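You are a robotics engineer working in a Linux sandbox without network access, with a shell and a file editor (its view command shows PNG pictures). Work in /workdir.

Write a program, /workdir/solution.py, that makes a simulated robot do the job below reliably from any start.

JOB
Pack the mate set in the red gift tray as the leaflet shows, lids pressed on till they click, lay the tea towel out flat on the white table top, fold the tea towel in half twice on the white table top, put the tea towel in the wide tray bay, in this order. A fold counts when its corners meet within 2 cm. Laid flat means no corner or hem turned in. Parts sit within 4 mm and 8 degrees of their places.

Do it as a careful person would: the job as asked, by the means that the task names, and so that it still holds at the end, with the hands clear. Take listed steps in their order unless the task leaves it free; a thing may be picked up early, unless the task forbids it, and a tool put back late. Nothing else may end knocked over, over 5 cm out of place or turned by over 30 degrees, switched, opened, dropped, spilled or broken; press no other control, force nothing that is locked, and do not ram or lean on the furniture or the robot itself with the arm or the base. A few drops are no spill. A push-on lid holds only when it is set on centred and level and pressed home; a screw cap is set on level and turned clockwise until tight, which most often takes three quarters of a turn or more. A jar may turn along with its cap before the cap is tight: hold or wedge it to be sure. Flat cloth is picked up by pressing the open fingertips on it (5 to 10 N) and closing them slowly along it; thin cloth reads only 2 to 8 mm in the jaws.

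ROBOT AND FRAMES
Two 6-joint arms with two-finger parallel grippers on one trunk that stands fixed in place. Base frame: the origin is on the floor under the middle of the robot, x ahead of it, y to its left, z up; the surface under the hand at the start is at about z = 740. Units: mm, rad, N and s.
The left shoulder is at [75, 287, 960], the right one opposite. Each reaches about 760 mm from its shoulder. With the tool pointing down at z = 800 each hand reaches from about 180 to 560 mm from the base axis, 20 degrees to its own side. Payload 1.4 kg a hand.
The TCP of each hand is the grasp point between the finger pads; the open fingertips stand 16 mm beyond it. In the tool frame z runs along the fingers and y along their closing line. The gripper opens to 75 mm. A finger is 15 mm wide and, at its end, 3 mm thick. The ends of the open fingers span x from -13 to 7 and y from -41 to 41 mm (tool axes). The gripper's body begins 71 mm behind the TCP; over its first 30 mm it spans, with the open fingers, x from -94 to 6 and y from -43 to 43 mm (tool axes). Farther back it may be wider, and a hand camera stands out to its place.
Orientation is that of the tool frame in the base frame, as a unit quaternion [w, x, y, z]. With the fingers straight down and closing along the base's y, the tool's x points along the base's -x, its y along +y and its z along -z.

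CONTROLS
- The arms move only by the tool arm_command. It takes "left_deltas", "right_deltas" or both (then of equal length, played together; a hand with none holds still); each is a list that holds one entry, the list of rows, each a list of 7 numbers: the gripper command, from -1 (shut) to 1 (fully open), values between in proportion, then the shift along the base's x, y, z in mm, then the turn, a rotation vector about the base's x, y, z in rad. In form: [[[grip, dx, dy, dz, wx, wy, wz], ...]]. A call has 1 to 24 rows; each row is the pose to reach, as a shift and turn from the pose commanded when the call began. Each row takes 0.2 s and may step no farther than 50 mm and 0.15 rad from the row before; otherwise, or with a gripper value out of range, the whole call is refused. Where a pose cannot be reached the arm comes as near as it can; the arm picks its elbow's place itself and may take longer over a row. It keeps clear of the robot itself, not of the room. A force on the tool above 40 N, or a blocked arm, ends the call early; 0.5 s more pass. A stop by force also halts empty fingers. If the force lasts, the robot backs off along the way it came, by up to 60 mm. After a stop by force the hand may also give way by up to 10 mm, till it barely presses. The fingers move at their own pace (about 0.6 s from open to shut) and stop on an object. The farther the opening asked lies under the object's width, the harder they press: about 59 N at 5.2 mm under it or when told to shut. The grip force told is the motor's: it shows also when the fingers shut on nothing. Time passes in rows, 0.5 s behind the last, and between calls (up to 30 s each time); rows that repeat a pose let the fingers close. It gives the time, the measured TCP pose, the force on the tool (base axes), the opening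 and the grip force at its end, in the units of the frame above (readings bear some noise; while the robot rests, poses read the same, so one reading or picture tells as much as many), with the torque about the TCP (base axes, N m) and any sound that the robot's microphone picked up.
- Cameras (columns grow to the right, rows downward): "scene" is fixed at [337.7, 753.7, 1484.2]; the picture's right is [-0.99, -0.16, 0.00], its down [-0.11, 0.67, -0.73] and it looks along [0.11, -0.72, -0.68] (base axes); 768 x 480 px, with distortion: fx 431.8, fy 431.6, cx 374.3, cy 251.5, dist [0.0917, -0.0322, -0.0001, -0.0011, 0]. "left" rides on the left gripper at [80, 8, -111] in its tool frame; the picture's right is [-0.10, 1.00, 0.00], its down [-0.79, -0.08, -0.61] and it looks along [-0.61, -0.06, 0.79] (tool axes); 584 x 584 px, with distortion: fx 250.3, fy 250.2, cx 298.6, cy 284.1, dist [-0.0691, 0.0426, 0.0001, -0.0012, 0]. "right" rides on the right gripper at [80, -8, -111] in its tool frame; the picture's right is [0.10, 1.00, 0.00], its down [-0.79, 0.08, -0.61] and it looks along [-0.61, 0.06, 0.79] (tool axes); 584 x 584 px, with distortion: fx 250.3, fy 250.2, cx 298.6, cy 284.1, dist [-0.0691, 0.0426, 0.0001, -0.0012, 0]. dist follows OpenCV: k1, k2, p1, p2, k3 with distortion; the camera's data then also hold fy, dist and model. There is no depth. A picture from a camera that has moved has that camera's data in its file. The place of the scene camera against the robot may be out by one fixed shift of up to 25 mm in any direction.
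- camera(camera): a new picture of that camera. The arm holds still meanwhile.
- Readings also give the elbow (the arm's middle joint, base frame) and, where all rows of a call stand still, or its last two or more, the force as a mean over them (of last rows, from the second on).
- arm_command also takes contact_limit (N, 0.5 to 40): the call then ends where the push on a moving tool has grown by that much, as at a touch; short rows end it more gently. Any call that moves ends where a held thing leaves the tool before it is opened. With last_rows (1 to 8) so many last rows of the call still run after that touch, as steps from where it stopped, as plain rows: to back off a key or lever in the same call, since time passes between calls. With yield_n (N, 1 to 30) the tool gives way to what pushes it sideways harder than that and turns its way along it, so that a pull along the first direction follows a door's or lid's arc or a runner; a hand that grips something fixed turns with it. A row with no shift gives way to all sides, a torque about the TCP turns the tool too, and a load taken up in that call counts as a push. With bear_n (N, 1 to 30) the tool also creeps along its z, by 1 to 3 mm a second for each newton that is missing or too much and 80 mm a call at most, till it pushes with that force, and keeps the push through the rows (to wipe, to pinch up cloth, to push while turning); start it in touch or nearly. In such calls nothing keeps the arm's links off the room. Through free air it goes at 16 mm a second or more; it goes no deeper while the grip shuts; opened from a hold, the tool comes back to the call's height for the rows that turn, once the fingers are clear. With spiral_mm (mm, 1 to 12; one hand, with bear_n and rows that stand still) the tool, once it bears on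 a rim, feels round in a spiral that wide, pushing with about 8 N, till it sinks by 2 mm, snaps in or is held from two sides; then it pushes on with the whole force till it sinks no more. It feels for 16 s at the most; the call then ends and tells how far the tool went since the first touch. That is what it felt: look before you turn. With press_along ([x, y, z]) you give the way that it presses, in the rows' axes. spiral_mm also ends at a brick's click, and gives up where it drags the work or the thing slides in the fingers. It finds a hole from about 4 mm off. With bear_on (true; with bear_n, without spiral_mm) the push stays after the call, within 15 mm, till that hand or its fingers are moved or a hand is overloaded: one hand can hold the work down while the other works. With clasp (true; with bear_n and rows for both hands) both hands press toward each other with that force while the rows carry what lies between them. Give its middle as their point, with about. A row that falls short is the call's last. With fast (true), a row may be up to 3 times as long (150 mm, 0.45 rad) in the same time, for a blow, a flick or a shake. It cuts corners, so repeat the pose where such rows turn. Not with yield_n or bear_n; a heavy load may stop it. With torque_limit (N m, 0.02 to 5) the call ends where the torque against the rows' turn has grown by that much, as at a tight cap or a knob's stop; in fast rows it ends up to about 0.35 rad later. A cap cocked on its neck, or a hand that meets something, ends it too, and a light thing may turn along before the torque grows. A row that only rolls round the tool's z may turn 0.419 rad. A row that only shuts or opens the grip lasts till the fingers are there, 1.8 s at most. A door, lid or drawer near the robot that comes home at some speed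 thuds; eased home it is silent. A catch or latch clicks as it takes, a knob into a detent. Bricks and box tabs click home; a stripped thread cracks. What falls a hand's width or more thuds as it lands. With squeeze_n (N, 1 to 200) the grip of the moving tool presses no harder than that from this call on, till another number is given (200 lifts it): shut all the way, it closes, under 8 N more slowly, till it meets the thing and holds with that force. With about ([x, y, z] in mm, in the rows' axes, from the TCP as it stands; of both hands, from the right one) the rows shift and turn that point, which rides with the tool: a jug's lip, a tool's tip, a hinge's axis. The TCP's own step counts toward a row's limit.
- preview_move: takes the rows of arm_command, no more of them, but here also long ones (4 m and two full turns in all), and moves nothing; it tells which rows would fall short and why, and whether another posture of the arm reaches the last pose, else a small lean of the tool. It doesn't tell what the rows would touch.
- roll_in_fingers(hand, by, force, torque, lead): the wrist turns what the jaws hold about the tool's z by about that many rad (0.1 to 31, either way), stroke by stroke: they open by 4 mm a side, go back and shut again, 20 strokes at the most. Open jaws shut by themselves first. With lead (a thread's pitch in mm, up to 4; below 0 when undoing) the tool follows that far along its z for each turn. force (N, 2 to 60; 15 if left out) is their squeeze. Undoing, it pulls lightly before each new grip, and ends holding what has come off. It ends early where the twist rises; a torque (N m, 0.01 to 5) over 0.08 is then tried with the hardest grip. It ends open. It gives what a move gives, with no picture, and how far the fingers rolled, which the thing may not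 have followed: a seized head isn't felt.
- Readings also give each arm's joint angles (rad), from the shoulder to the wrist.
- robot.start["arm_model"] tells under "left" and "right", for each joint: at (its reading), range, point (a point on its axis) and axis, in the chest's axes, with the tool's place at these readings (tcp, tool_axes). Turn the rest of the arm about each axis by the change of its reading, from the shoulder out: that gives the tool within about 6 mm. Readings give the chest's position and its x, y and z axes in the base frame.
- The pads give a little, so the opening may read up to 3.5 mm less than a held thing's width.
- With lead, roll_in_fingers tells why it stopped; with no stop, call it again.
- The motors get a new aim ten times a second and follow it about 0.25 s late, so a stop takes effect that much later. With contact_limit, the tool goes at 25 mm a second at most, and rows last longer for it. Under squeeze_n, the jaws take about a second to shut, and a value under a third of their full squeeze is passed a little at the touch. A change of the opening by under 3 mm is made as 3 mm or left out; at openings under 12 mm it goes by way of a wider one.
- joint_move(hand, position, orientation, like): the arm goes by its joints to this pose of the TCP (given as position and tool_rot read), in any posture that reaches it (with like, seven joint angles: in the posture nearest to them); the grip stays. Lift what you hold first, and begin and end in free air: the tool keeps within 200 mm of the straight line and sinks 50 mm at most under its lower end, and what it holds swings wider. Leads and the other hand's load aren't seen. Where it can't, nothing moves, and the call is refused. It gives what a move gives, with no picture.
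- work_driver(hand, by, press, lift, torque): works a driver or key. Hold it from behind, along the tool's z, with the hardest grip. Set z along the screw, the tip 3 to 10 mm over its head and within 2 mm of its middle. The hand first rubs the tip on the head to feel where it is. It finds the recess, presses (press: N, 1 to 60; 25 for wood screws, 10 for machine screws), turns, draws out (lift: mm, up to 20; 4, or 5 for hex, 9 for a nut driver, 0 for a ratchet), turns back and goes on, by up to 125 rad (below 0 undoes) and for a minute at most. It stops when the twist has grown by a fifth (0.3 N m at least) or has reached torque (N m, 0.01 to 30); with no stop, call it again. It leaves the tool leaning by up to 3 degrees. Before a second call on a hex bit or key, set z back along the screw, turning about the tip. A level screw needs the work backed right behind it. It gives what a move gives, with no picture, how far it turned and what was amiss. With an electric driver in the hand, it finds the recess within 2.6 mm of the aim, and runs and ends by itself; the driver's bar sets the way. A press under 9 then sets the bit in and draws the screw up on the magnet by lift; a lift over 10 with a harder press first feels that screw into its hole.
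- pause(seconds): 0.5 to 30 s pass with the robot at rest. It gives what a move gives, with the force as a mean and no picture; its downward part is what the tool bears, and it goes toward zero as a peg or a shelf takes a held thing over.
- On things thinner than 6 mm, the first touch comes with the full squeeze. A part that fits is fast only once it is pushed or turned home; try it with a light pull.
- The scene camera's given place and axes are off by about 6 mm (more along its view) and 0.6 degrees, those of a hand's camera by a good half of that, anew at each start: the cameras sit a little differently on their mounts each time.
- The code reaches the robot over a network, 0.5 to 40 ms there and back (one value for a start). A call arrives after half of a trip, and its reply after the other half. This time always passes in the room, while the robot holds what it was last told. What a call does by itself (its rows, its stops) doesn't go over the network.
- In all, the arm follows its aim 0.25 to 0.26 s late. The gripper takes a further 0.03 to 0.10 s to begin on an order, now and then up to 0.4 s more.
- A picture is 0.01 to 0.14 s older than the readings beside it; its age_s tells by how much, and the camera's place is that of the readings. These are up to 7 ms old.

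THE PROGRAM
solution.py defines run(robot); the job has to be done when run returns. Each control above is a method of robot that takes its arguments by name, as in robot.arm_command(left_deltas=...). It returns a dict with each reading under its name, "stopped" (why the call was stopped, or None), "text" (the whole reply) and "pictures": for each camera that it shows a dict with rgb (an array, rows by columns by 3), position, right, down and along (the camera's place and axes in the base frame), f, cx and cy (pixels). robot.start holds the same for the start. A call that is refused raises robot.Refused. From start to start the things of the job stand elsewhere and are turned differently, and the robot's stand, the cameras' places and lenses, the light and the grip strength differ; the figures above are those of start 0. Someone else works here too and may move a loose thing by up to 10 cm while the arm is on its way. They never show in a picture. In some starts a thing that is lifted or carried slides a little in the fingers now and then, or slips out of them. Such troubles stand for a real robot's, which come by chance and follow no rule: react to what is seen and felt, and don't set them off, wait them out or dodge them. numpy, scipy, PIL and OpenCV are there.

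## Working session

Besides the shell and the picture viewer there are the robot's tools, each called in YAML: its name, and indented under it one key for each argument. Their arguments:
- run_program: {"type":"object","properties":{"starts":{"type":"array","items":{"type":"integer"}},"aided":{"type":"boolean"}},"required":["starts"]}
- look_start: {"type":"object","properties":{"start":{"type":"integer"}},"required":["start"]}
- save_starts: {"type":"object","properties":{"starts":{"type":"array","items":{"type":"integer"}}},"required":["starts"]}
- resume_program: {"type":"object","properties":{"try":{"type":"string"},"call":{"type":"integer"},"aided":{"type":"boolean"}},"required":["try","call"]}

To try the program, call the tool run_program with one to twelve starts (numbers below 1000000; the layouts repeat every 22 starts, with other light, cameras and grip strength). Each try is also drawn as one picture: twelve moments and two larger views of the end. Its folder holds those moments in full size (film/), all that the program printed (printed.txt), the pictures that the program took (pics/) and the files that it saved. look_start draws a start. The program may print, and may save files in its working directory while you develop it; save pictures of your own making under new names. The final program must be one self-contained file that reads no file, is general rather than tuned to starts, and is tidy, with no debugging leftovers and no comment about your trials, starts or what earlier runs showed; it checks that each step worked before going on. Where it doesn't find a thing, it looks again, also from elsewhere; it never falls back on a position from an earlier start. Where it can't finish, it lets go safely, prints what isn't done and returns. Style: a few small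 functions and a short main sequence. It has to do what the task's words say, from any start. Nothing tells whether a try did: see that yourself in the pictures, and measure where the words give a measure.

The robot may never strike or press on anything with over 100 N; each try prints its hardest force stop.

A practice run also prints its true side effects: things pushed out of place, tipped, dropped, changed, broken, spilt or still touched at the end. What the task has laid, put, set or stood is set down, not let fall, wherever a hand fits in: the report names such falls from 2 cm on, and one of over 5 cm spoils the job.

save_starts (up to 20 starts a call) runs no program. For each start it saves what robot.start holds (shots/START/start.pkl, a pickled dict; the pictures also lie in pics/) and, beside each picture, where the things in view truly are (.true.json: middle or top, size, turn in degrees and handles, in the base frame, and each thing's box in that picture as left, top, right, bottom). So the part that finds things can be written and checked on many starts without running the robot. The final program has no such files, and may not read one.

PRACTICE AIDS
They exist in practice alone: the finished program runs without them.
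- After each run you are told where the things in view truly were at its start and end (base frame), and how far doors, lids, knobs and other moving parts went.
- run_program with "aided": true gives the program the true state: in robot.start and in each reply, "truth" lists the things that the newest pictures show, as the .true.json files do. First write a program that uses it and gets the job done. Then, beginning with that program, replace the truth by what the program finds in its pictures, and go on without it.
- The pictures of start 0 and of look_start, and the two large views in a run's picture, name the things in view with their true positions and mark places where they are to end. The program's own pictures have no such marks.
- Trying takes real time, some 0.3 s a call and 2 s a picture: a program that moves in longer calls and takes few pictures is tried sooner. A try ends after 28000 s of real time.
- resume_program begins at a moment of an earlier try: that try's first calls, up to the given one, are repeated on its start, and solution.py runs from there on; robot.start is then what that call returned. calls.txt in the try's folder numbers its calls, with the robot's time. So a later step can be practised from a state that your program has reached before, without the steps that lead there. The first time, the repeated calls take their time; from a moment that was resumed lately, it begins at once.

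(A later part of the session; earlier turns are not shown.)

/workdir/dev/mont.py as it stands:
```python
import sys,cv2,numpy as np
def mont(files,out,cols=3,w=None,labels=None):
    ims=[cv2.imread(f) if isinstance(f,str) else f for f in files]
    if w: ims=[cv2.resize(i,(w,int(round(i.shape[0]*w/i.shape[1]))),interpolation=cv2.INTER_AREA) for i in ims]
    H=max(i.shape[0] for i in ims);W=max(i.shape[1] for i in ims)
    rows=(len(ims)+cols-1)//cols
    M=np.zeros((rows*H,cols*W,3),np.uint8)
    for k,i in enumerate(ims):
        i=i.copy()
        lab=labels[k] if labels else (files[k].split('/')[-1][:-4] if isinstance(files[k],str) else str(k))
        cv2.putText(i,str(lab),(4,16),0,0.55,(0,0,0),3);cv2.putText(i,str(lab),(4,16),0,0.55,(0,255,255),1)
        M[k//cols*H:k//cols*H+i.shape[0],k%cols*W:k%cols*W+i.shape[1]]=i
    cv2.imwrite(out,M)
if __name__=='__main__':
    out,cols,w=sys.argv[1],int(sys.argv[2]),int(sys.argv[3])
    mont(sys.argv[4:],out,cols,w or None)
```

View /workdir/runs/003_start0/film.png

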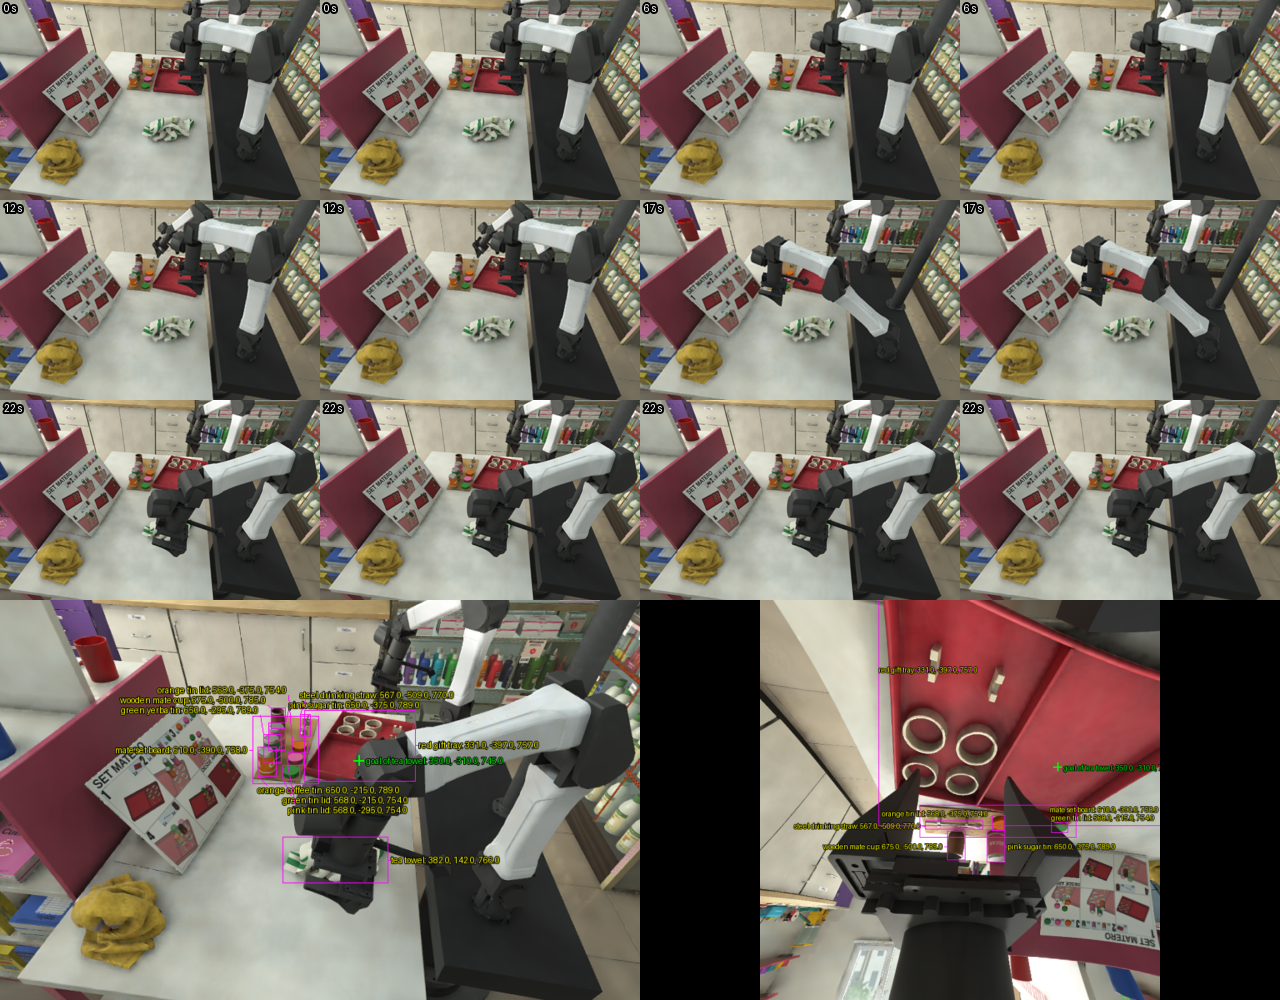

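```bash
cd /workdir; cat > dev/kin.py <<'E'
import numpy as np, pickle
from scipy.spatial.transform import Rotation as Rot
np.set_printoptions(precision=2, suppress=True, linewidth=200)
DOWN=np.diag([-1.,1,-1])
def rv(w): return Rot.from_rotvec(w).as_matrix()
def ori(yaw=0,tilt=0,roll=0):
    return Rot.from_euler('z',yaw,degrees=True).as_matrix()@Rot.from_euler('y',-tilt,degrees=True).as_matrix()@DOWN@Rot.from_euler('z',roll,degrees=True).as_matrix()
def quat(q): return Rot.from_quat([q[1],q[2],q[3],q[0]]).as_matrix()
class Kin:
    def __init__(s,st,h):
        m=st['arm_model'][h];s.m=m;c=np.array(st['chest position'])
        s.at=np.array(m['at']);s.P=np.array(m['point'])+c;s.A=np.array(m['axis']);s.tcp=np.array(m['tcp'])+c
        s.R0=np.array(m['tool_axes']).T; s.rng=np.array(m['range'])
    def fk(s,q):
        R=np.eye(3);t=np.zeros(3);P=[];A=[]
        for i in range(7):
            P.append(R@s.P[i]+t);A.append(R@s.A[i])
            Ri=rv(s.A[i]*(q[i]-s.at[i]))
            t=R@(s.P[i]-Ri@s.P[i])+t;R=R@Ri
        return R@s.tcp+t,R@s.R0,np.array(P),np.array(A)
    def ik(s,p,Rm,q=None):
        q=s.at.copy() if q is None else np.array(q,float)
        for it in range(40):
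            x,Rx,P,A=s.fk(q)
            e=np.r_[p-x,200*Rot.from_matrix(Rm@Rx.T).as_rotvec()]
            if np.linalg.norm(e)<0.1:break
            J=np.vstack([np.cross(A,x-P).T,200*A.T])
            dq=J.T@np.linalg.solve(J@J.T+25*np.eye(6),e);dq*=min(1,0.4/np.abs(dq).max())
            q=np.clip(q+dq,s.rng[:,0],s.rng[:,1])
        return q,np.linalg.norm(e)
if __name__=='__main__':
    st=pickle.load(open('../shots/0/start.pkl','rb'))
    K={h:Kin(st,h) for h in('left','right')}
    for e in pickle.load(open('../runs/003_start0/log.pkl','rb'))[:-1]:
        h=e['cam'];q=e['st'][h+'_joint angles'];x,Rx,P,A=K[h].fk(q)
        print(h,np.array(q),x-e['st'][h+'_position'],np.degrees(Rot.from_matrix(Rx@quat(e['st'][h+'_tool_rot']).T).as_rotvec()))
    k=K['right']
    x,Rx,P,A=k.fk(np.array([0,0,0,np.pi/2,np.pi/2,np.pi/2,0]));print(x,Rx,P,A)
    for tilt in(-30,-15,0,15,30,45,60,90):
        out=[]
        for z in(745,800,850,900,950,1000,1100,1200,1300):
            ok=[];q=None
            for x in range(150,900,10):
                q,e=k.ik(np.array([x,-300,z]),ori(0,tilt),np.array([0,0.3,0,1.6,1.0,1.57,0]))
                if e<1 and q[3]<2.75:ok.append(x)
            out.append(f'{z}:{ok[0]}-{ok[-1]}' if ok else f'{z}:-')
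        print(tilt,out)
E
cd dev; python3 kin.py; python3 mont.py ../v/a.png 4 480 ../runs/003_start0/pics/{002,005,009,012,014,016,019,021,023}_right.png ../runs/003_start0/pics/{026,030,032}_left.png
```

```text
right [-0.62  0.28  0.    1.61  1.25  1.58 -0.62] [ 0.27 -0.09  0.19] [-0.03 -0.1   0.11]
right [-0.49  0.68  0.    1.13  1.52  1.67 -0.48] [-0.42 -0.45  0.05] [ 0.   -0.02 -0.14]
right [-0.43  0.62  0.    1.19  1.52  1.66 -0.42] [-0.   -0.31  0.1 ] [-0.07 -0.06 -0.01]
right [-0.76  0.68  0.    1.67  0.61  1.43 -0.74] [-0.12 -0.16 -0.19] [ 0.08 -0.02 -0.  ]
right [-0.95  0.54  0.    2.    0.4   1.34 -0.93] [-0.04 -0.76  0.29] [-0.09  0.08 -0.01]
right [-0.98  0.51  0.    2.03  0.41  1.65  0.33] [-0.62  0.25 -0.15] [ 0.    0.04 -0.11]
right [-0.57  0.68  0.    1.39  0.84  1.54 -0.2 ] [-0.08 -0.18  0.02] [-0.1   0.01  0.06]
right [-0.58  0.86  0.    1.42  0.29  1.46 -0.21] [-0.6  -0.17 -0.86] [0.06 0.06 0.04]
right [-0.21  0.56  0.    1.66  0.44  1.47 -0.19] [-0.54 -0.11 -0.55] [ 0.02 -0.04  0.06]
right [-0.75  0.01  0.    2.1   0.85  1.43 -0.74] [-0.28 -0.37 -0.05] [-0.1  -0.06  0.03]
left [0.33 0.91 0.   0.54 1.47 1.61 0.33] [-0.2   0.16 -0.38] [-0.04  0.11  0.03]
left [0.34 0.95 0.   0.49 1.46 1.61 0.33] [-0.35  0.14 -0.08] [-0.05  0.05  0.01]
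left [0.27 0.6  0.   1.05 1.52 1.56 0.27] [ 0.22 -0.3  -0.08] [-0.   -0.05  0.01]
left [0.27 0.59 0.   1.36 1.22 1.56 0.27] [ 0.26 -0.14  0.32] [-0.08 -0.19  0.02]
[ 280.88 -300.12 1043.62] [[-1.  0. -0.]
 [ 0.  1. -0.]
 [ 0. -0. -1.]] [[  59.9  -300.1   919.  ]
 [  79.89 -300.09  959.9 ]
 [  79.89 -300.09  959.9 ]
 [  79.94 -300.09 1223.89]
 [ 324.88 -300.11 1283.86]
 [ 364.41 -300.11 1209.84]
 [ 324.9  -300.16 1174.55]] [[ 0.  0.  1.]
 [ 0.  1.  0.]
 [ 0.  0.  0.]
 [ 0.  1.  0.]
 [ 0.  1.  0.]
 [-1.  0.  0.]
 [-0. -0. -1.]]
-30 ['745:150-420', '800:150-400', '850:150-370', '900:150-320', '950:150-230', '1000:-', '1100:-', '1200:-', '1300:-']
-15 ['745:150-490', '800:150-480', '850:150-450', '900:150-420', '950:150-360', '1000:-', '1100:-', '1200:-', '1300:-']
0 ['745:200-550', '800:180-540', '850:150-530', '900:150-510', '950:150-470', '1000:150-410', '1100:-', '1200:-', '1300:-']
15 ['745:260-610', '800:240-610', '850:190-590', '900:150-580', '950:150-560', '1000:150-520', '1100:-', '1200:-', '1300:-']
30 ['745:330-670', '800:310-670', '850:270-660', '900:150-650', '950:150-630', '1000:150-600', '1100:180-510', '1200:-', '1300:-']
45 ['745:380-730', '800:380-730', '850:360-720', '900:300-710', '950:150-690', '1000:150-670', '1100:150-600', '1200:230-480', '1300:-']
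60 ['745:420-780', '800:430-780', '850:420-780', '900:400-770', '950:330-760', '1000:170-740', '1100:150-680', '1200:150-590', '1300:300-390']
90 ['745:650-800', '800:620-820', '850:590-830', '900:530-830', '950:480-830', '1000:460-830', '1100:240-800', '1200:150-750', '1300:150-660']
```

View /workdir/v/a.png

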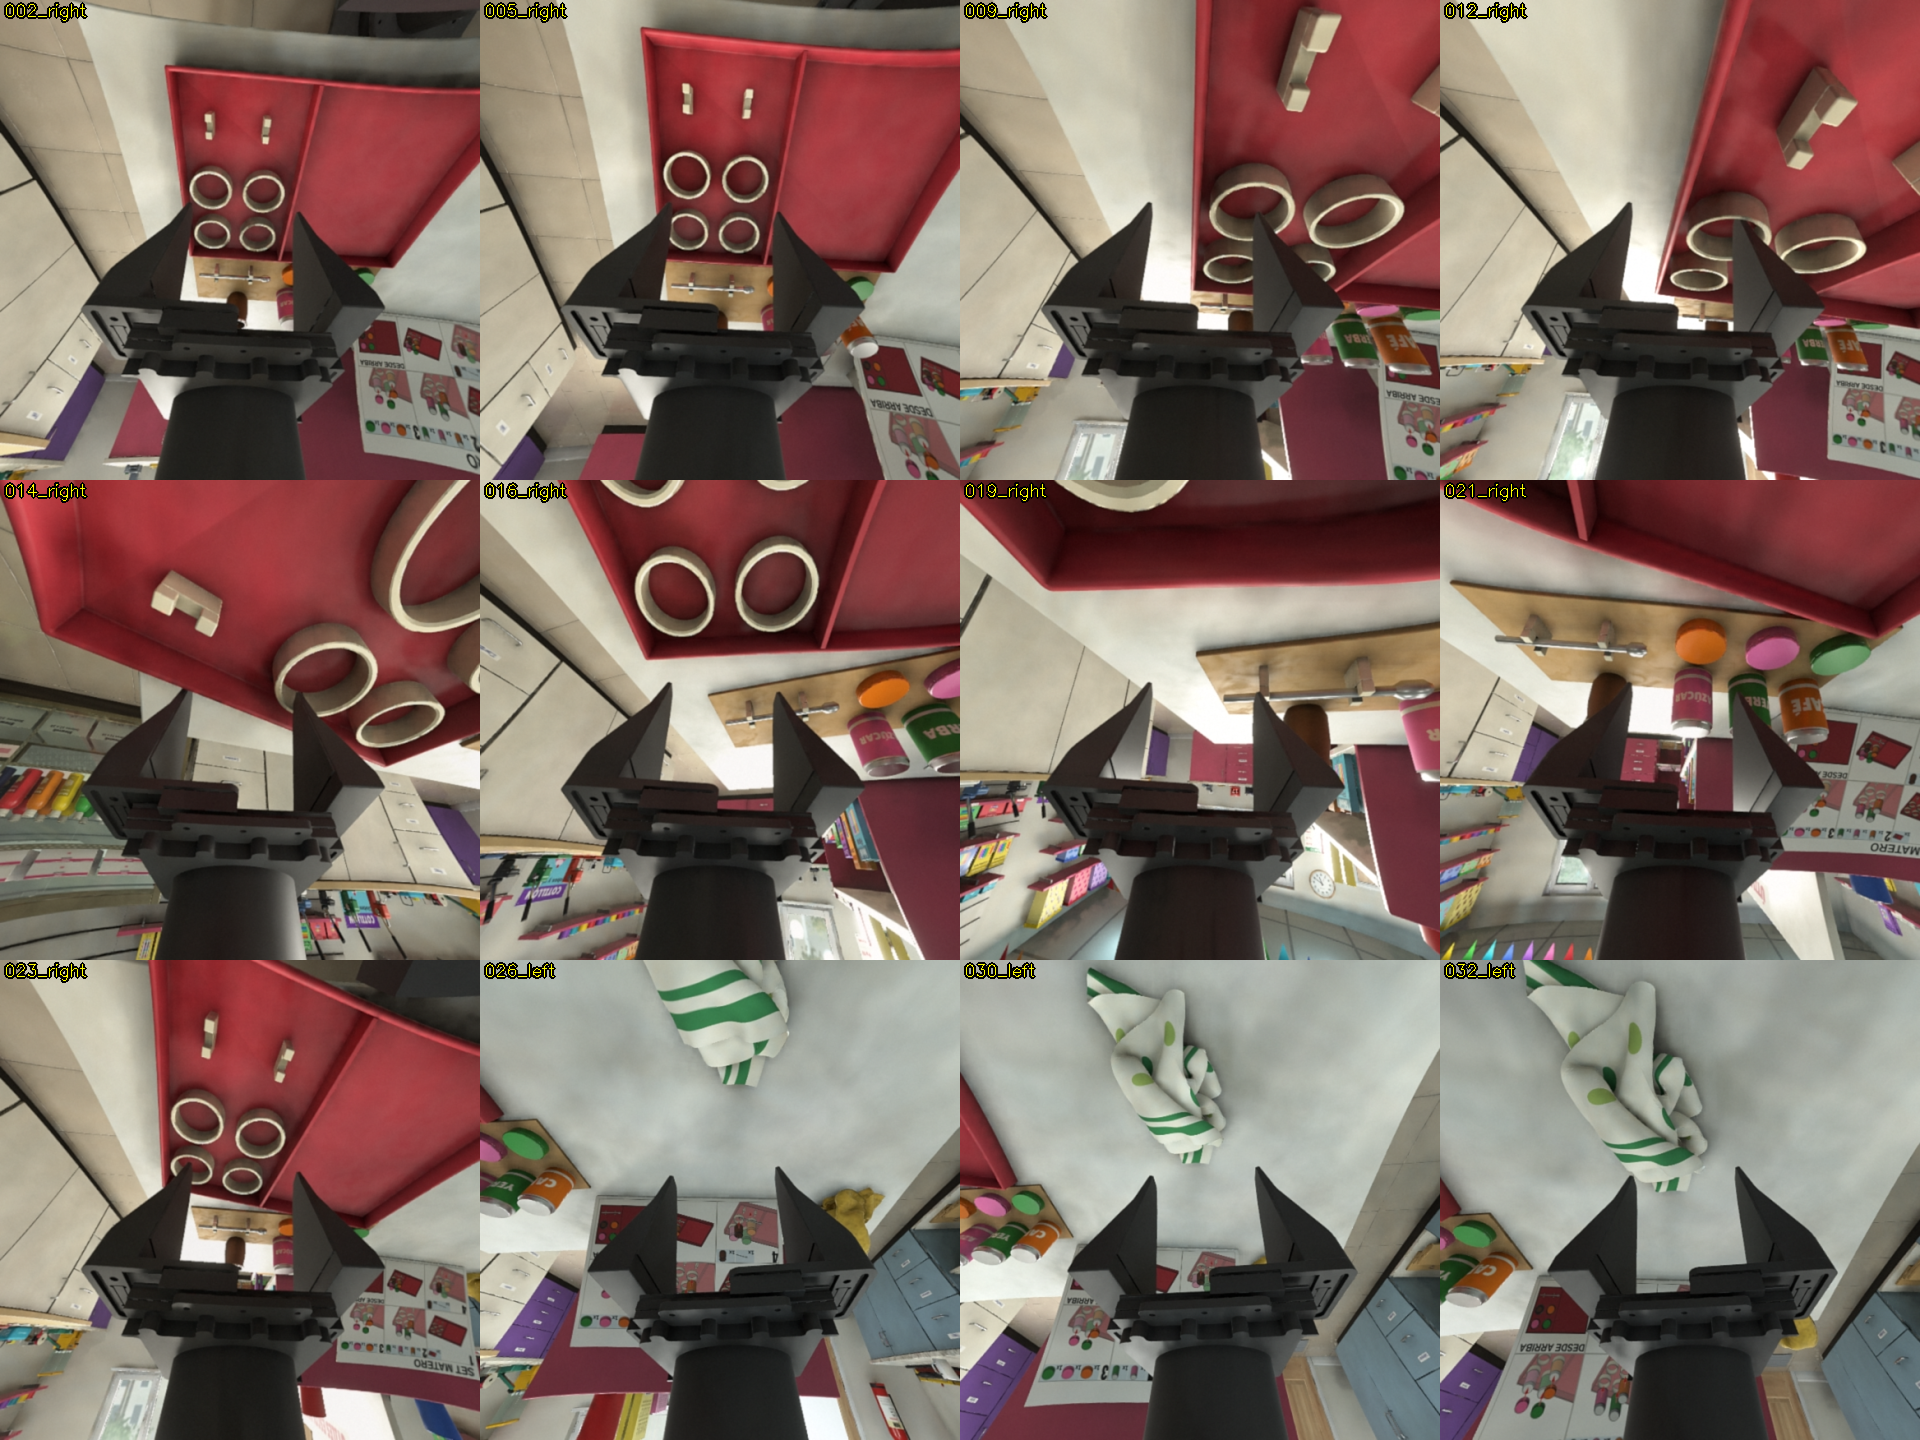

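```bash
cd /workdir; cat > dev/lib0.py <<'E'
import time, pickle, numpy as np, cv2
from scipy.spatial.transform import Rotation as Rot
np.set_printoptions(precision=1, suppress=True, linewidth=200)
DOWN=np.diag([-1.,1,-1])
BASE={'left':np.array([60.,300,960]),'right':np.array([60.,-300,960])}
def quat(q): return Rot.from_quat([q[1],q[2],q[3],q[0]]).as_matrix()
def ori(yaw=0,tilt=0,roll=0):
    return Rot.from_euler('z',yaw,degrees=True).as_matrix()@Rot.from_euler('y',-tilt,degrees=True).as_matrix()@DOWN@Rot.from_euler('z',roll,degrees=True).as_matrix()
def joints(h,p,Rm):
    w=np.asarray(p,float)-BASE[h]-Rm@[44,0,166]
    a=np.arctan2(w[1],w[0]);c,s=np.cos(a),np.sin(a)
    Q=np.array([[c,s,0],[-s,c,0],[0,0,1]])@Rm
    z=Q[:,2];side=np.arcsin(np.clip(z[1],-1,1));pitch=np.arctan2(z[0],-z[2])
    r=np.hypot(w[0],w[1])-20-74*np.sin(pitch);hh=w[2]+74*np.cos(pitch)
    d=np.hypot(r,hh);L1,L2=264,252.2
    ce=(d*d-L1*L1-L2*L2)/(2*L1*L2)
    if abs(ce)>1:return None
    e=np.arccos(ce);sh=np.arctan2(r,hh)-np.arctan2(L2*np.sin(e),L1+L2*np.cos(e))
    el=e+0.2402;wr=np.pi-pitch-sh-el+np.pi/2
    roll=np.arctan2(Q[1,0],Q[1,1])
    return np.array([a,sh,el,wr-np.pi/2,side,roll])
LO=np.array([-2.4,-1.4,0.56,-1.49,-1.45,-2.0]);HI=np.array([2.4,1.95,2.8,1.49,1.45,2.0])
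def reach(h,p,Rm):
    q=joints(h,p,Rm);return q is not None and (q>LO).all() and (q<HI).all()
def az(h,p): return np.degrees(np.arctan2(p[1]-BASE[h][1],p[0]-BASE[h][0]))
def auto(h,p,t0=0,roll=0):
    for t in range(t0,100,3):
        if reach(h,p,ori(az(h,p),t,roll)):return ori(az(h,p),t,roll)
    raise Exception(f'no reach {h} {p}')
class R:
    def __init__(s,robot):
        s.r=robot;s.st=robot.start;s.log=[];s.moves=[]
        if 'left_position' not in s.st: s.st=robot.pause(seconds=0.5)
        s.cmd={h:[np.array(s.st[h+'_position'],float),quat(s.st[h+'_tool_rot'])] for h in('left','right')}
        s.g={h:(1. if s.st[h+'_opening']>60 else -1. if s.st[h+'_opening']<15 else s.st[h+'_opening']/37.5-1) for h in ('left','right')}
    def pos(s,h): return np.array(s.st[h+'_position'])
    def rot(s,h): return quat(s.st[h+'_tool_rot'])
    def go(s,step=40,hold=0,n=1,verbose=True,**kw):
        T={h:kw.pop(h) for h in('left','right') if h in kw}
        D={}
        for h,t in T.items():
            p,Rm,g=(list(t)+[None,None])[:3]
            p=s.cmd[h][0] if p is None else np.array(p,float);Rm=s.cmd[h][1] if Rm is None else Rm
            if not reach(h,p,Rm):print('NOT REACHABLE',h,p,joints(h,p,Rm))
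            d=p-s.cmd[h][0];w=Rot.from_matrix(Rm@s.cmd[h][1].T).as_rotvec()
            D[h]=(d,w,p,Rm,s.g[h],s.g[h] if g is None else g);s.g[h]=D[h][5]
            n=max(n,int(np.ceil(np.linalg.norm(d)/step)),int(np.ceil(np.linalg.norm(w)/0.14)))
        k=0;t0=time.time();ts=s.st['time_s']
        N=n+hold
        while k<N:
            m=min(24,N-k)
            a={h+'_deltas':[[[float(g0+(g1-g0)*min(k+i+1,n)/n)]+list(map(float,np.r_[d,w]*(min(k+i+1,n)-min(k,n))/n)) for i in range(m)]] for h,(d,w,_,_,g0,g1) in D.items()}
            s.st=s.r.arm_command(**a,**kw);k+=m
            if s.st['stopped']:break
        off=s.st['stopped'] or 'out of reach' in s.st['text'] or 'bear_n' in kw
        for h,(d,w,p,Rm,_,_) in D.items():
            s.cmd[h]=[p,Rm] if not off else [s.pos(h),s.rot(h) if 'out of reach' in s.st['text'] else Rm]
            s.moves.append(dict(h=h,p=p,R=Rm,off=off,st={k:v for k,v in s.st.items() if k!='pictures'}))
            if verbose:print(f"{h} t={s.st['time_s']:.1f} ({s.st['time_s']-ts:.1f}s sim, {time.time()-t0:.1f}s real) cmd",p,'err',s.pos(h)-p,'rot',np.degrees(Rot.from_matrix(s.rot(h)@Rm.T).as_rotvec()),'F',s.st[h+'_wrist_force'],'op',s.st[h+'_opening'],s.st['stopped'] or '')
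        extra=[l for l in s.st['text'].split('\n') if not l.startswith(('left_','right_','chest','time_s')) and 'joints allow' not in l]
        if extra and verbose:print('   ',extra)
        return s.st
    def pic(s,c,name=None):
        r=s.r.camera(camera=c);p=r['pictures'][c];s.truth=r.get('truth')
        s.log.append(dict(name=name,cam=c,pic={k:(np.array(p[k]) if k=='rgb' else p[k]) for k in p.keys()},st={k:v for k,v in s.st.items() if k not in('pictures',)},truth=r.get('truth')))
        t=s.thing('tea towel')
        print('pic',len(s.log)-1,c,name,(np.array(t['own_corners']).astype(int).tolist(),t['lies_open'],{k:v for k,v in t.items() if k not in('name','centre','corners','own_corners','lies_open')}) if t else '')
        return p
    def thing(s,n):
        for t in s.truth or []:
            if t['name']==n:return t
    def save(s): pickle.dump(s.log,open('log.pkl','wb'));pickle.dump(s.moves,open('moves.pkl','wb'))
E
cat > dev/t1.py <<'E'
from lib0 import *
np.set_printoptions(precision=2)
for e in pickle.load(open('../runs/003_start0/log.pkl','rb'))[:-1]:
    h=e['cam'];print(np.array(e['st'][h+'_joint angles']),joints(h,e['st'][h+'_position'],quat(e['st'][h+'_tool_rot'])))
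E
cd dev; python3 t1.py
```

```text
[-0.62  0.28  0.    1.61  1.25  1.58 -0.62] [-0.62  0.28  1.62  1.25 -0.01 -0.61]
[-0.49  0.68  0.    1.13  1.52  1.67 -0.48] [-0.49  0.68  1.13  1.52 -0.09 -0.48]
[-0.43  0.62  0.    1.19  1.52  1.66 -0.42] [-0.43  0.62  1.19  1.52 -0.09 -0.42]
[-0.76  0.68  0.    1.67  0.61  1.43 -0.74] [-0.76  0.68  1.68  0.61  0.14 -0.74]
[-0.95  0.54  0.    2.    0.4   1.34 -0.93] [-0.96  0.54  2.    0.4   0.23 -0.93]
[-0.98  0.51  0.    2.03  0.41  1.65  0.33] [-0.98  0.51  2.03  0.41 -0.07  0.33]
[-0.57  0.68  0.    1.39  0.84  1.54 -0.2 ] [-0.57  0.68  1.39  0.85  0.04 -0.2 ]
[-0.58  0.86  0.    1.42  0.29  1.46 -0.21] [-0.58  0.86  1.42  0.29  0.11 -0.21]
[-0.21  0.56  0.    1.66  0.44  1.47 -0.19] [-0.21  0.56  1.65  0.44  0.1  -0.19]
[-0.75  0.01  0.    2.1   0.85  1.43 -0.74] [-0.75  0.01  2.1   0.85  0.15 -0.74]
[0.33 0.91 0.   0.54 1.47 1.61 0.33] [-0.33  0.91  0.54  1.47  0.04 -0.33]
[0.34 0.95 0.   0.49 1.46 1.61 0.33] [-0.34  0.95  0.48  1.46  0.04 -0.33]
[0.27 0.6  0.   1.05 1.52 1.56 0.27] [-0.27  0.6   1.05  1.52 -0.01 -0.27]
[0.27 0.59 0.   1.36 1.22 1.56 0.27] [-0.27  0.6   1.36  1.22 -0.01 -0.27]
```

```bash
cd /workdir; cat dev/lib0.py > solution.py; cat >> solution.py <<'E'
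def pinch(r,h,p,Rm,g0=0.1):
    r.go(**{h:([p[0],p[1],830],Rm,g0)});r.pic(h,'above')
    r.go(**{h:([p[0],p[1],775],Rm)});r.pic(h,'near')
    r.go(**{h:([p[0],p[1],752],Rm)},step=10);r.pic(h,'touch')
    r.go(**{h:(None,None,None)},hold=3,bear_n=7)
    r.go(**{h:(None,None,-1)},n=8,hold=2,bear_n=7);r.pic(h,'shut')
def run(robot):
    r=R(robot)
    r.pic('scene')
    r.go(left=([400,180,900],ori(0,0)));r.pic('left')
    pinch(r,'left',[500,177],ori(-15,0))
    r.go(left=([480,170,850],ori(-15,0)));r.pic('left');r.pic('scene')
    r.go(left=([420,150,1050],ori(-20,40)));r.pic('scene')
    r.go(left=([420,150,1230],ori(-20,70)));r.pic('scene')
    r.go(right=([300,-200,950],ori(45,40)));r.pic('right')
    r.go(left=([420,150,1300],ori(-20,85)),hold=3);r.pic('scene');r.pic('right')
    r.save()
E
```

```text
(no output)
```

run_program:
  starts: [0]
  aided: true

```text
start 0: the program ran to its end; ended at 19 s after 24 calls; force stops 0; side effects: mate towel is still touched; picture: runs/004_start0/film.png
truly, at the start (base frame, mm): green yerba tin middle [650.0, -295.0, 789.0], turned -90.0 degrees; pink sugar tin middle [650.0, -375.0, 789.0], turned -90.0 degrees; orange coffee tin middle [650.0, -215.0, 789.0], turned -90.0 degrees; wooden mate cup middle [675.0, -500.0, 785.0], turned 43.0 degrees; steel drinking straw middle [567.0, -509.0, 770.0], turned -90.0 degrees; green tin lid middle [568.0, -215.0, 754.0], turned -90.0 degrees; pink tin lid middle [568.0, -295.0, 754.0], turned -90.0 degrees; orange tin lid middle [568.0, -375.0, 754.0], turned -90.0 degrees; tea towel middle [382.0, 142.0, 766.0], its own corners [[357.0, 121.0, 741.0], [512.0, 183.0, 741.0], [450.0, 93.0, 749.0], [258.0, 61.0, 741.0]], 17% lying open; white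 table top top [570.0, -90.0, 740.0], turned -90.0 degrees; wide tray bay top [360.0, -301.0, 745.0], turned -90.0 degrees; red gift tray middle [360.0, -390.0, 757.0], turned -90.0 degrees; mate set board middle [610.0, -390.0, 758.0], turned -90.0 degrees
truly, at the end (base frame, mm): green yerba tin middle [650.0, -295.0, 789.0], turned -90.0 degrees; pink sugar tin middle [650.0, -375.0, 789.0], turned -90.0 degrees; orange coffee tin middle [650.0, -215.0, 789.0], turned -90.0 degrees; wooden mate cup middle [675.0, -500.0, 785.0], turned 43.0 degrees; green tin lid middle [568.0, -215.0, 754.0], turned -90.0 degrees; pink tin lid middle [568.0, -295.0, 754.0], turned -90.0 degrees; orange tin lid middle [568.0, -375.0, 754.0], turned -90.0 degrees; tea towel middle [426.0, 145.0, 940.0], its own corners [[510.0, 206.0, 796.0], [426.0, 157.0, 1248.0], [521.0, 190.0, 916.0], [334.0, 75.0, 741.0]], 14% lying open; white table top top [570.0, -90.0, 740.0], turned -90.0 degrees; wide tray bay top [360.0, -301.0, 745.0], turned -90.0 degrees; red gift tray middle [360.0, -390.0, 757.0], turned -90.0 degrees; mate set board middle [610.0, -390.0, 758.0], turned -90.0 degrees
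: 822.0})
left t=3.1 (1.3s sim, 1.1s real) cmd [500. 177. 830.] err [-1.  -3.3  1.9] rot [-0.3 -0.5 -0.1] F [-9.0, 1.0, -0.9] op 40.8 
pic 2 left above ([[357, 121, 741], [512, 183, 741], [450, 93, 749], [258, 61, 741]], 0.17, {'top_z': 822.0})
left t=4.0 (0.9s sim, 1.0s real) cmd [500. 177. 775.] err [ 1.8 -3.1  9.1] rot [-0.3 -0.9  0.1] F [0.2, -0.4, 1.4] op 40.8 
pic 3 left near ([[357, 121, 741], [512, 183, 741], [450, 93, 749], [258, 61, 741]], 0.17, {'top_z': 822.0})
left t=5.2 (1.2s sim, 1.4s real) cmd [500. 177. 752.] err [ 2.6 -3.2  9.2] rot [-0.3 -0.9  0.1] F [0.9, -1.1, 0.3] op 40.8 
pic 4 left touch ([[357, 121, 741], [512, 183, 741], [450, 93, 749], [258, 61, 741]], 0.17, {'top_z': 822.0})
left t=6.5 (1.3s sim, 3.5s real) cmd [500. 177. 752.] err [ 2.7 -3.5  4.2] rot [-0.3 -0.9  0.1] F [-1.1, -0.2, 4.5] op 40.8 
left t=10.8 (4.3s sim, 11.1s real) cmd [502.7 173.5 756.2] err [-0.6 -3.7 -0.6] rot [-1.7 -0.4  0.1] F [-4.7, 0.2, 7.5] op 1.4 
pic 5 left shut ([[357, 121, 741], [503, 172, 754], [451, 93, 746], [258, 61, 741]], 0.17, {'top_z': 822.0})
left t=11.9 (1.1s sim, 3.4s real) cmd [480. 170. 850.] err [  0.7   6.2 -29.4] rot [-0.7 -0.3 -0.2] F [2.6, -0.2, -0.5] op 1.4 
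pic 6 left None ([[357, 121, 741], [484, 180, 817], [454, 83, 741], [258, 61, 741]], 0.17, {'top_z': 826.0})
pic 7 scene None ([[357, 121, 741], [484, 180, 817], [454, 83, 741], [258, 61, 741]], 0.17, {'top_z': 826.0})
left t=13.8 (1.9s sim, 6.1s real) cmd [ 420.  150. 1050.] err [ -1.4   8.9 -27.6] rot [0.1 0.9 0.1] F [3.2, -1.0, 2.1] op 1.4 
pic 8 scene None ([[363, 123, 741], [422, 161, 1016], [445, 79, 771], [258, 61, 741]], 0.15, {'top_z': 1016.0})
left t=15.3 (1.5s sim, 5.0s real) cmd [ 420.  150. 1230.] err [ -1.8   8.3 -40.6] rot [0.6 2.6 0.4] F [-1.1, 1.6, -4.8] op 1.4 
pic 9 scene None ([[457, 150, 741], [422, 159, 1180], [360, 307, 869], [255, 75, 741]], 0.17, {'top_z': 1180.0})
right t=17.5 (2.2s sim, 4.8s real) cmd [ 300. -200.  950.] err [-0.5 -0.1  1. ] rot [-0.1  0.2 -0.1] F [2.5, -0.1, 1.1] op 75.1 
pic 10 right None ([[453, 145, 741], [423, 159, 1182], [523, 151, 858], [255, 75, 741]], 0.15, {'top_z': 1182.0})
left t=19.0 (1.5s sim, 3.4s real) cmd [ 420.  150. 1300.] err [  0.    8.  -42.6] rot [0.4 2.8 0.4] F [-0.4, 0.6, -1.9] op 1.4 
pic 11 scene None ([[512, 202, 796], [426, 157, 1248], [522, 187, 916], [334, 75, 741]], 0.14, {'top_z': 1248.0})
pic 12 right None ([[510, 206, 796], [426, 157, 1248], [521, 190, 916], [334, 75, 741]], 0.14, {'top_z': 1248.0})
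```

```bash
cd /workdir; d=$(ls -d runs/* | tail -1); echo $d; ls $d/pics/*.png | wc -l;  python3 dev/mont.py v/a.png 4 480 $(ls $d/pics/*.png | tail -n +5)
```

```text
runs/004_start0
16
```

View /workdir/v/a.png

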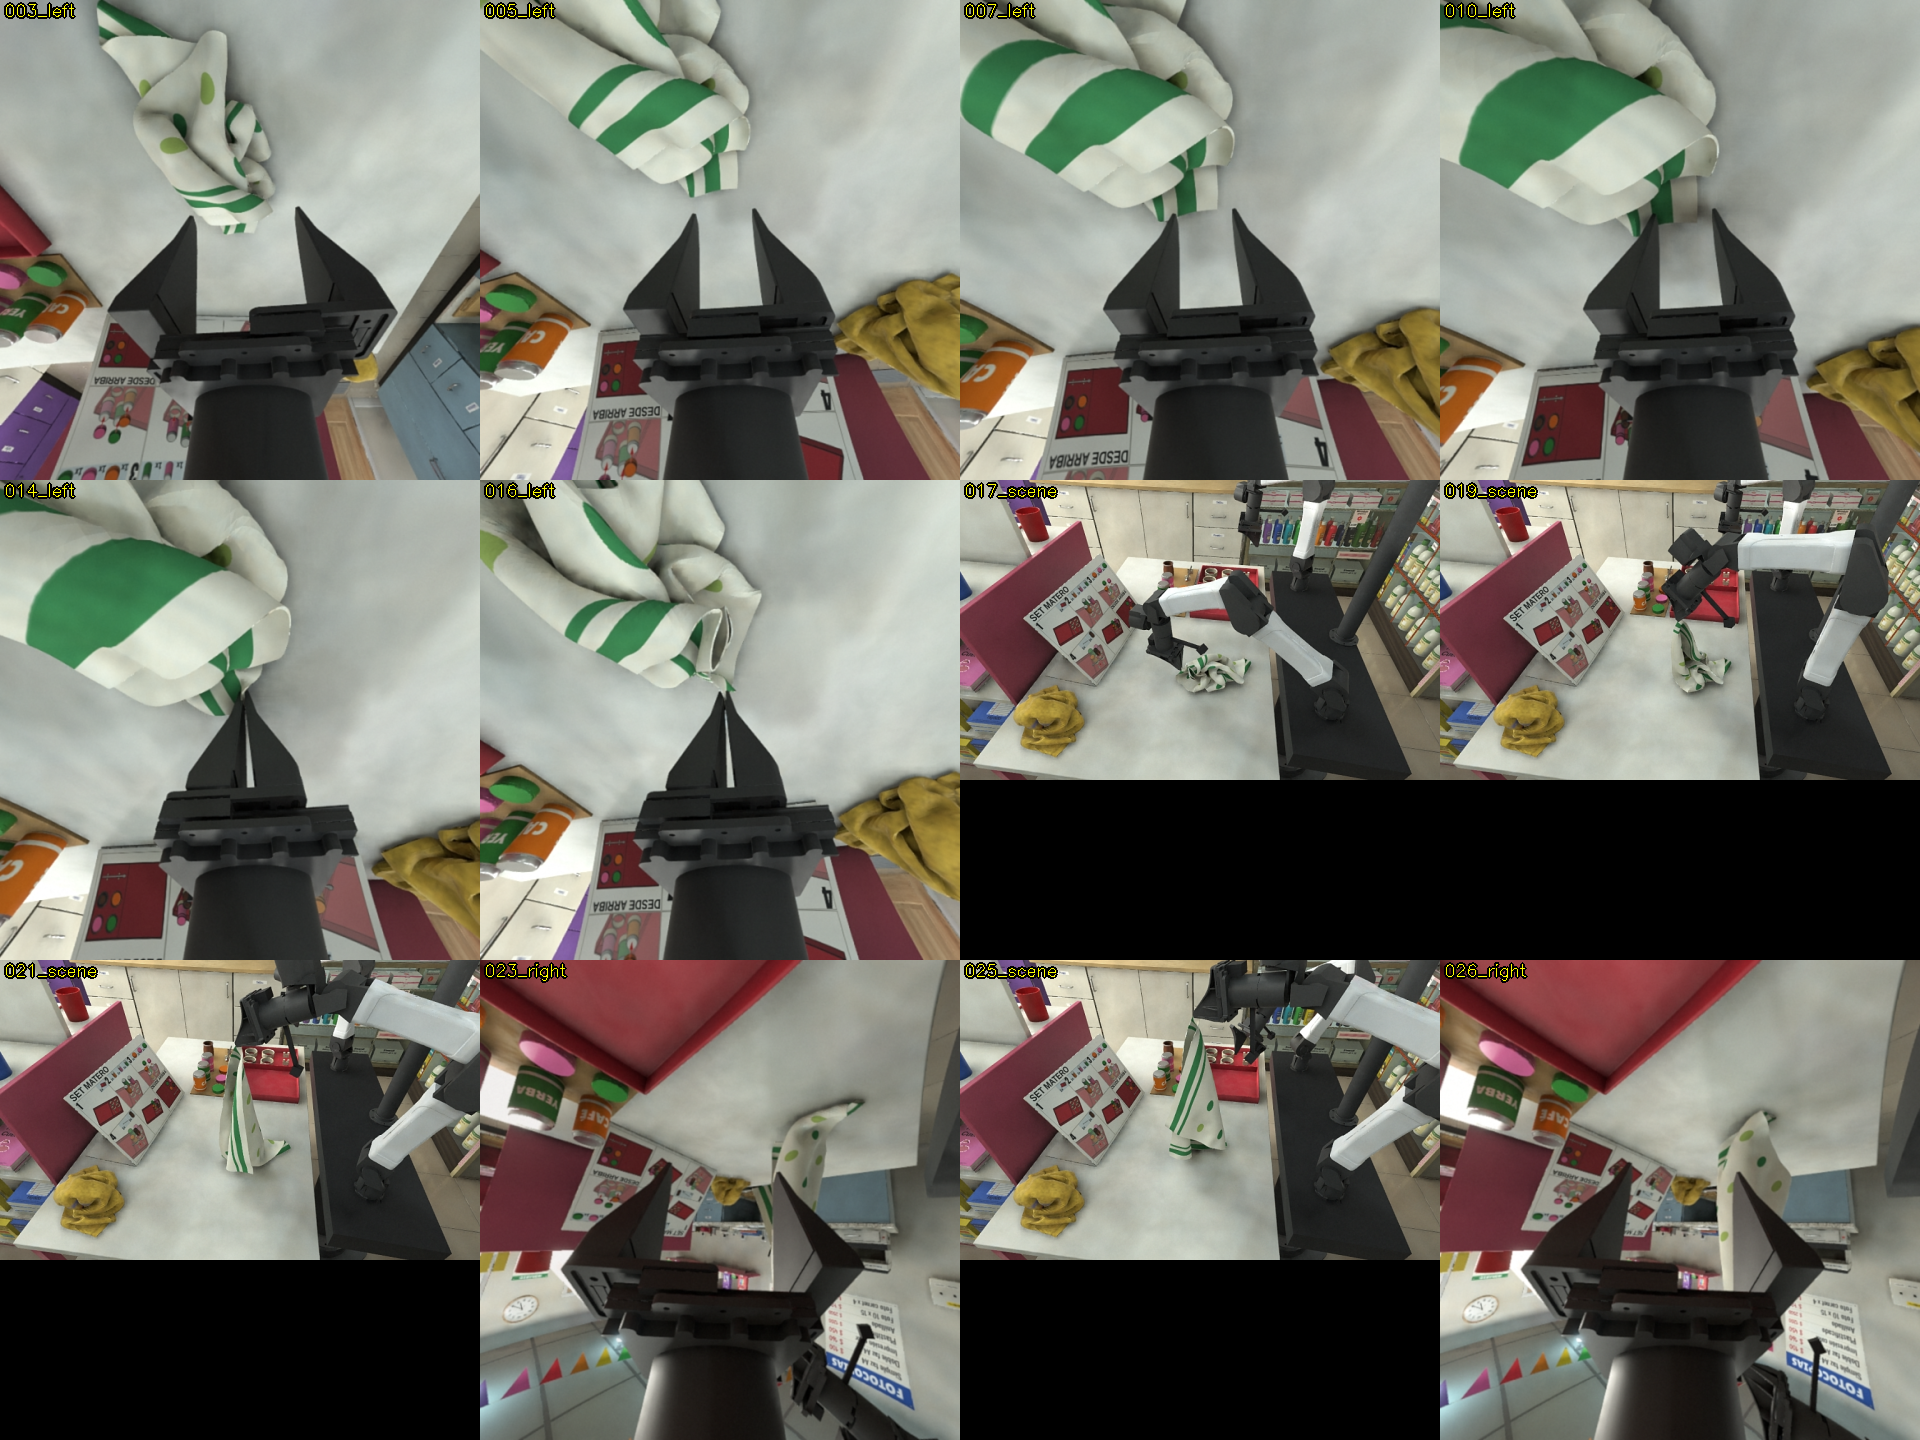

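```bash
cd /workdir; cat dev/lib0.py > solution.py; cat >> solution.py <<'E'
def run(robot):
    r=R(robot)
    r.pic('right');r.pic('left')
    ty=r.thing('red gift tray')['centre']
    o=np.array([ty[0]-310,ty[1]+390,0])
    rng=np.random.default_rng(int(r.pos('left')[0]*10))
    n=0
    while n<22:
        p=np.array([rng.uniform(300,600),rng.uniform(-560,-200),rng.uniform(870,1000)])+o
        Rm=ori(az('right',p)*rng.uniform(0,1)+rng.uniform(-30,30),rng.uniform(-15,40),rng.uniform(-30,30))
        c=p+Rm@[80,0,-111]
        if c[2]<890 or c[0]<230 or not all(reach('right',p*a+r.cmd['right'][0]*(1-a),Rot.from_rotvec(Rot.from_matrix(Rm@r.cmd['right'][1].T).as_rotvec()*a).as_matrix()@r.cmd['right'][1]) for a in np.linspace(.2,1,5)):continue
        r.go(right=(p,Rm),verbose=False);r.pic('right');n+=1
        if n%4==0:
            for k in range(4):
                d=rng.normal(0,5,3)
                if reach('right',p+d,Rm):r.go(right=(p+d,Rm),verbose=False)
            r.pic('right')
    r.go(right=([250,-560,930],ori(-30,10)))
    n=0
    while n<12:
        p=np.array([rng.uniform(300,550),rng.uniform(-200,100),rng.uniform(880,1000)])+o
        Rm=ori(az('left',p)*rng.uniform(0.5,1)+rng.uniform(-30,30),rng.uniform(-15,40),rng.uniform(-30,30))
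        c=p+Rm@[80,0,-111]
        if c[2]<890 or c[0]<230 or not all(reach('left',p*a+r.cmd['left'][0]*(1-a),Rot.from_rotvec(Rot.from_matrix(Rm@r.cmd['left'][1].T).as_rotvec()*a).as_matrix()@r.cmd['left'][1]) for a in np.linspace(.2,1,5)):continue
        r.go(left=(p,Rm),verbose=False);r.pic('left');n+=1
    r.go(left=([420,100,1000],ori(-10,45)))
    r.go(left=([540,30,1000],ori(-10,50)));r.pic('left')
    r.save()
E
```

```text
(no output)
```

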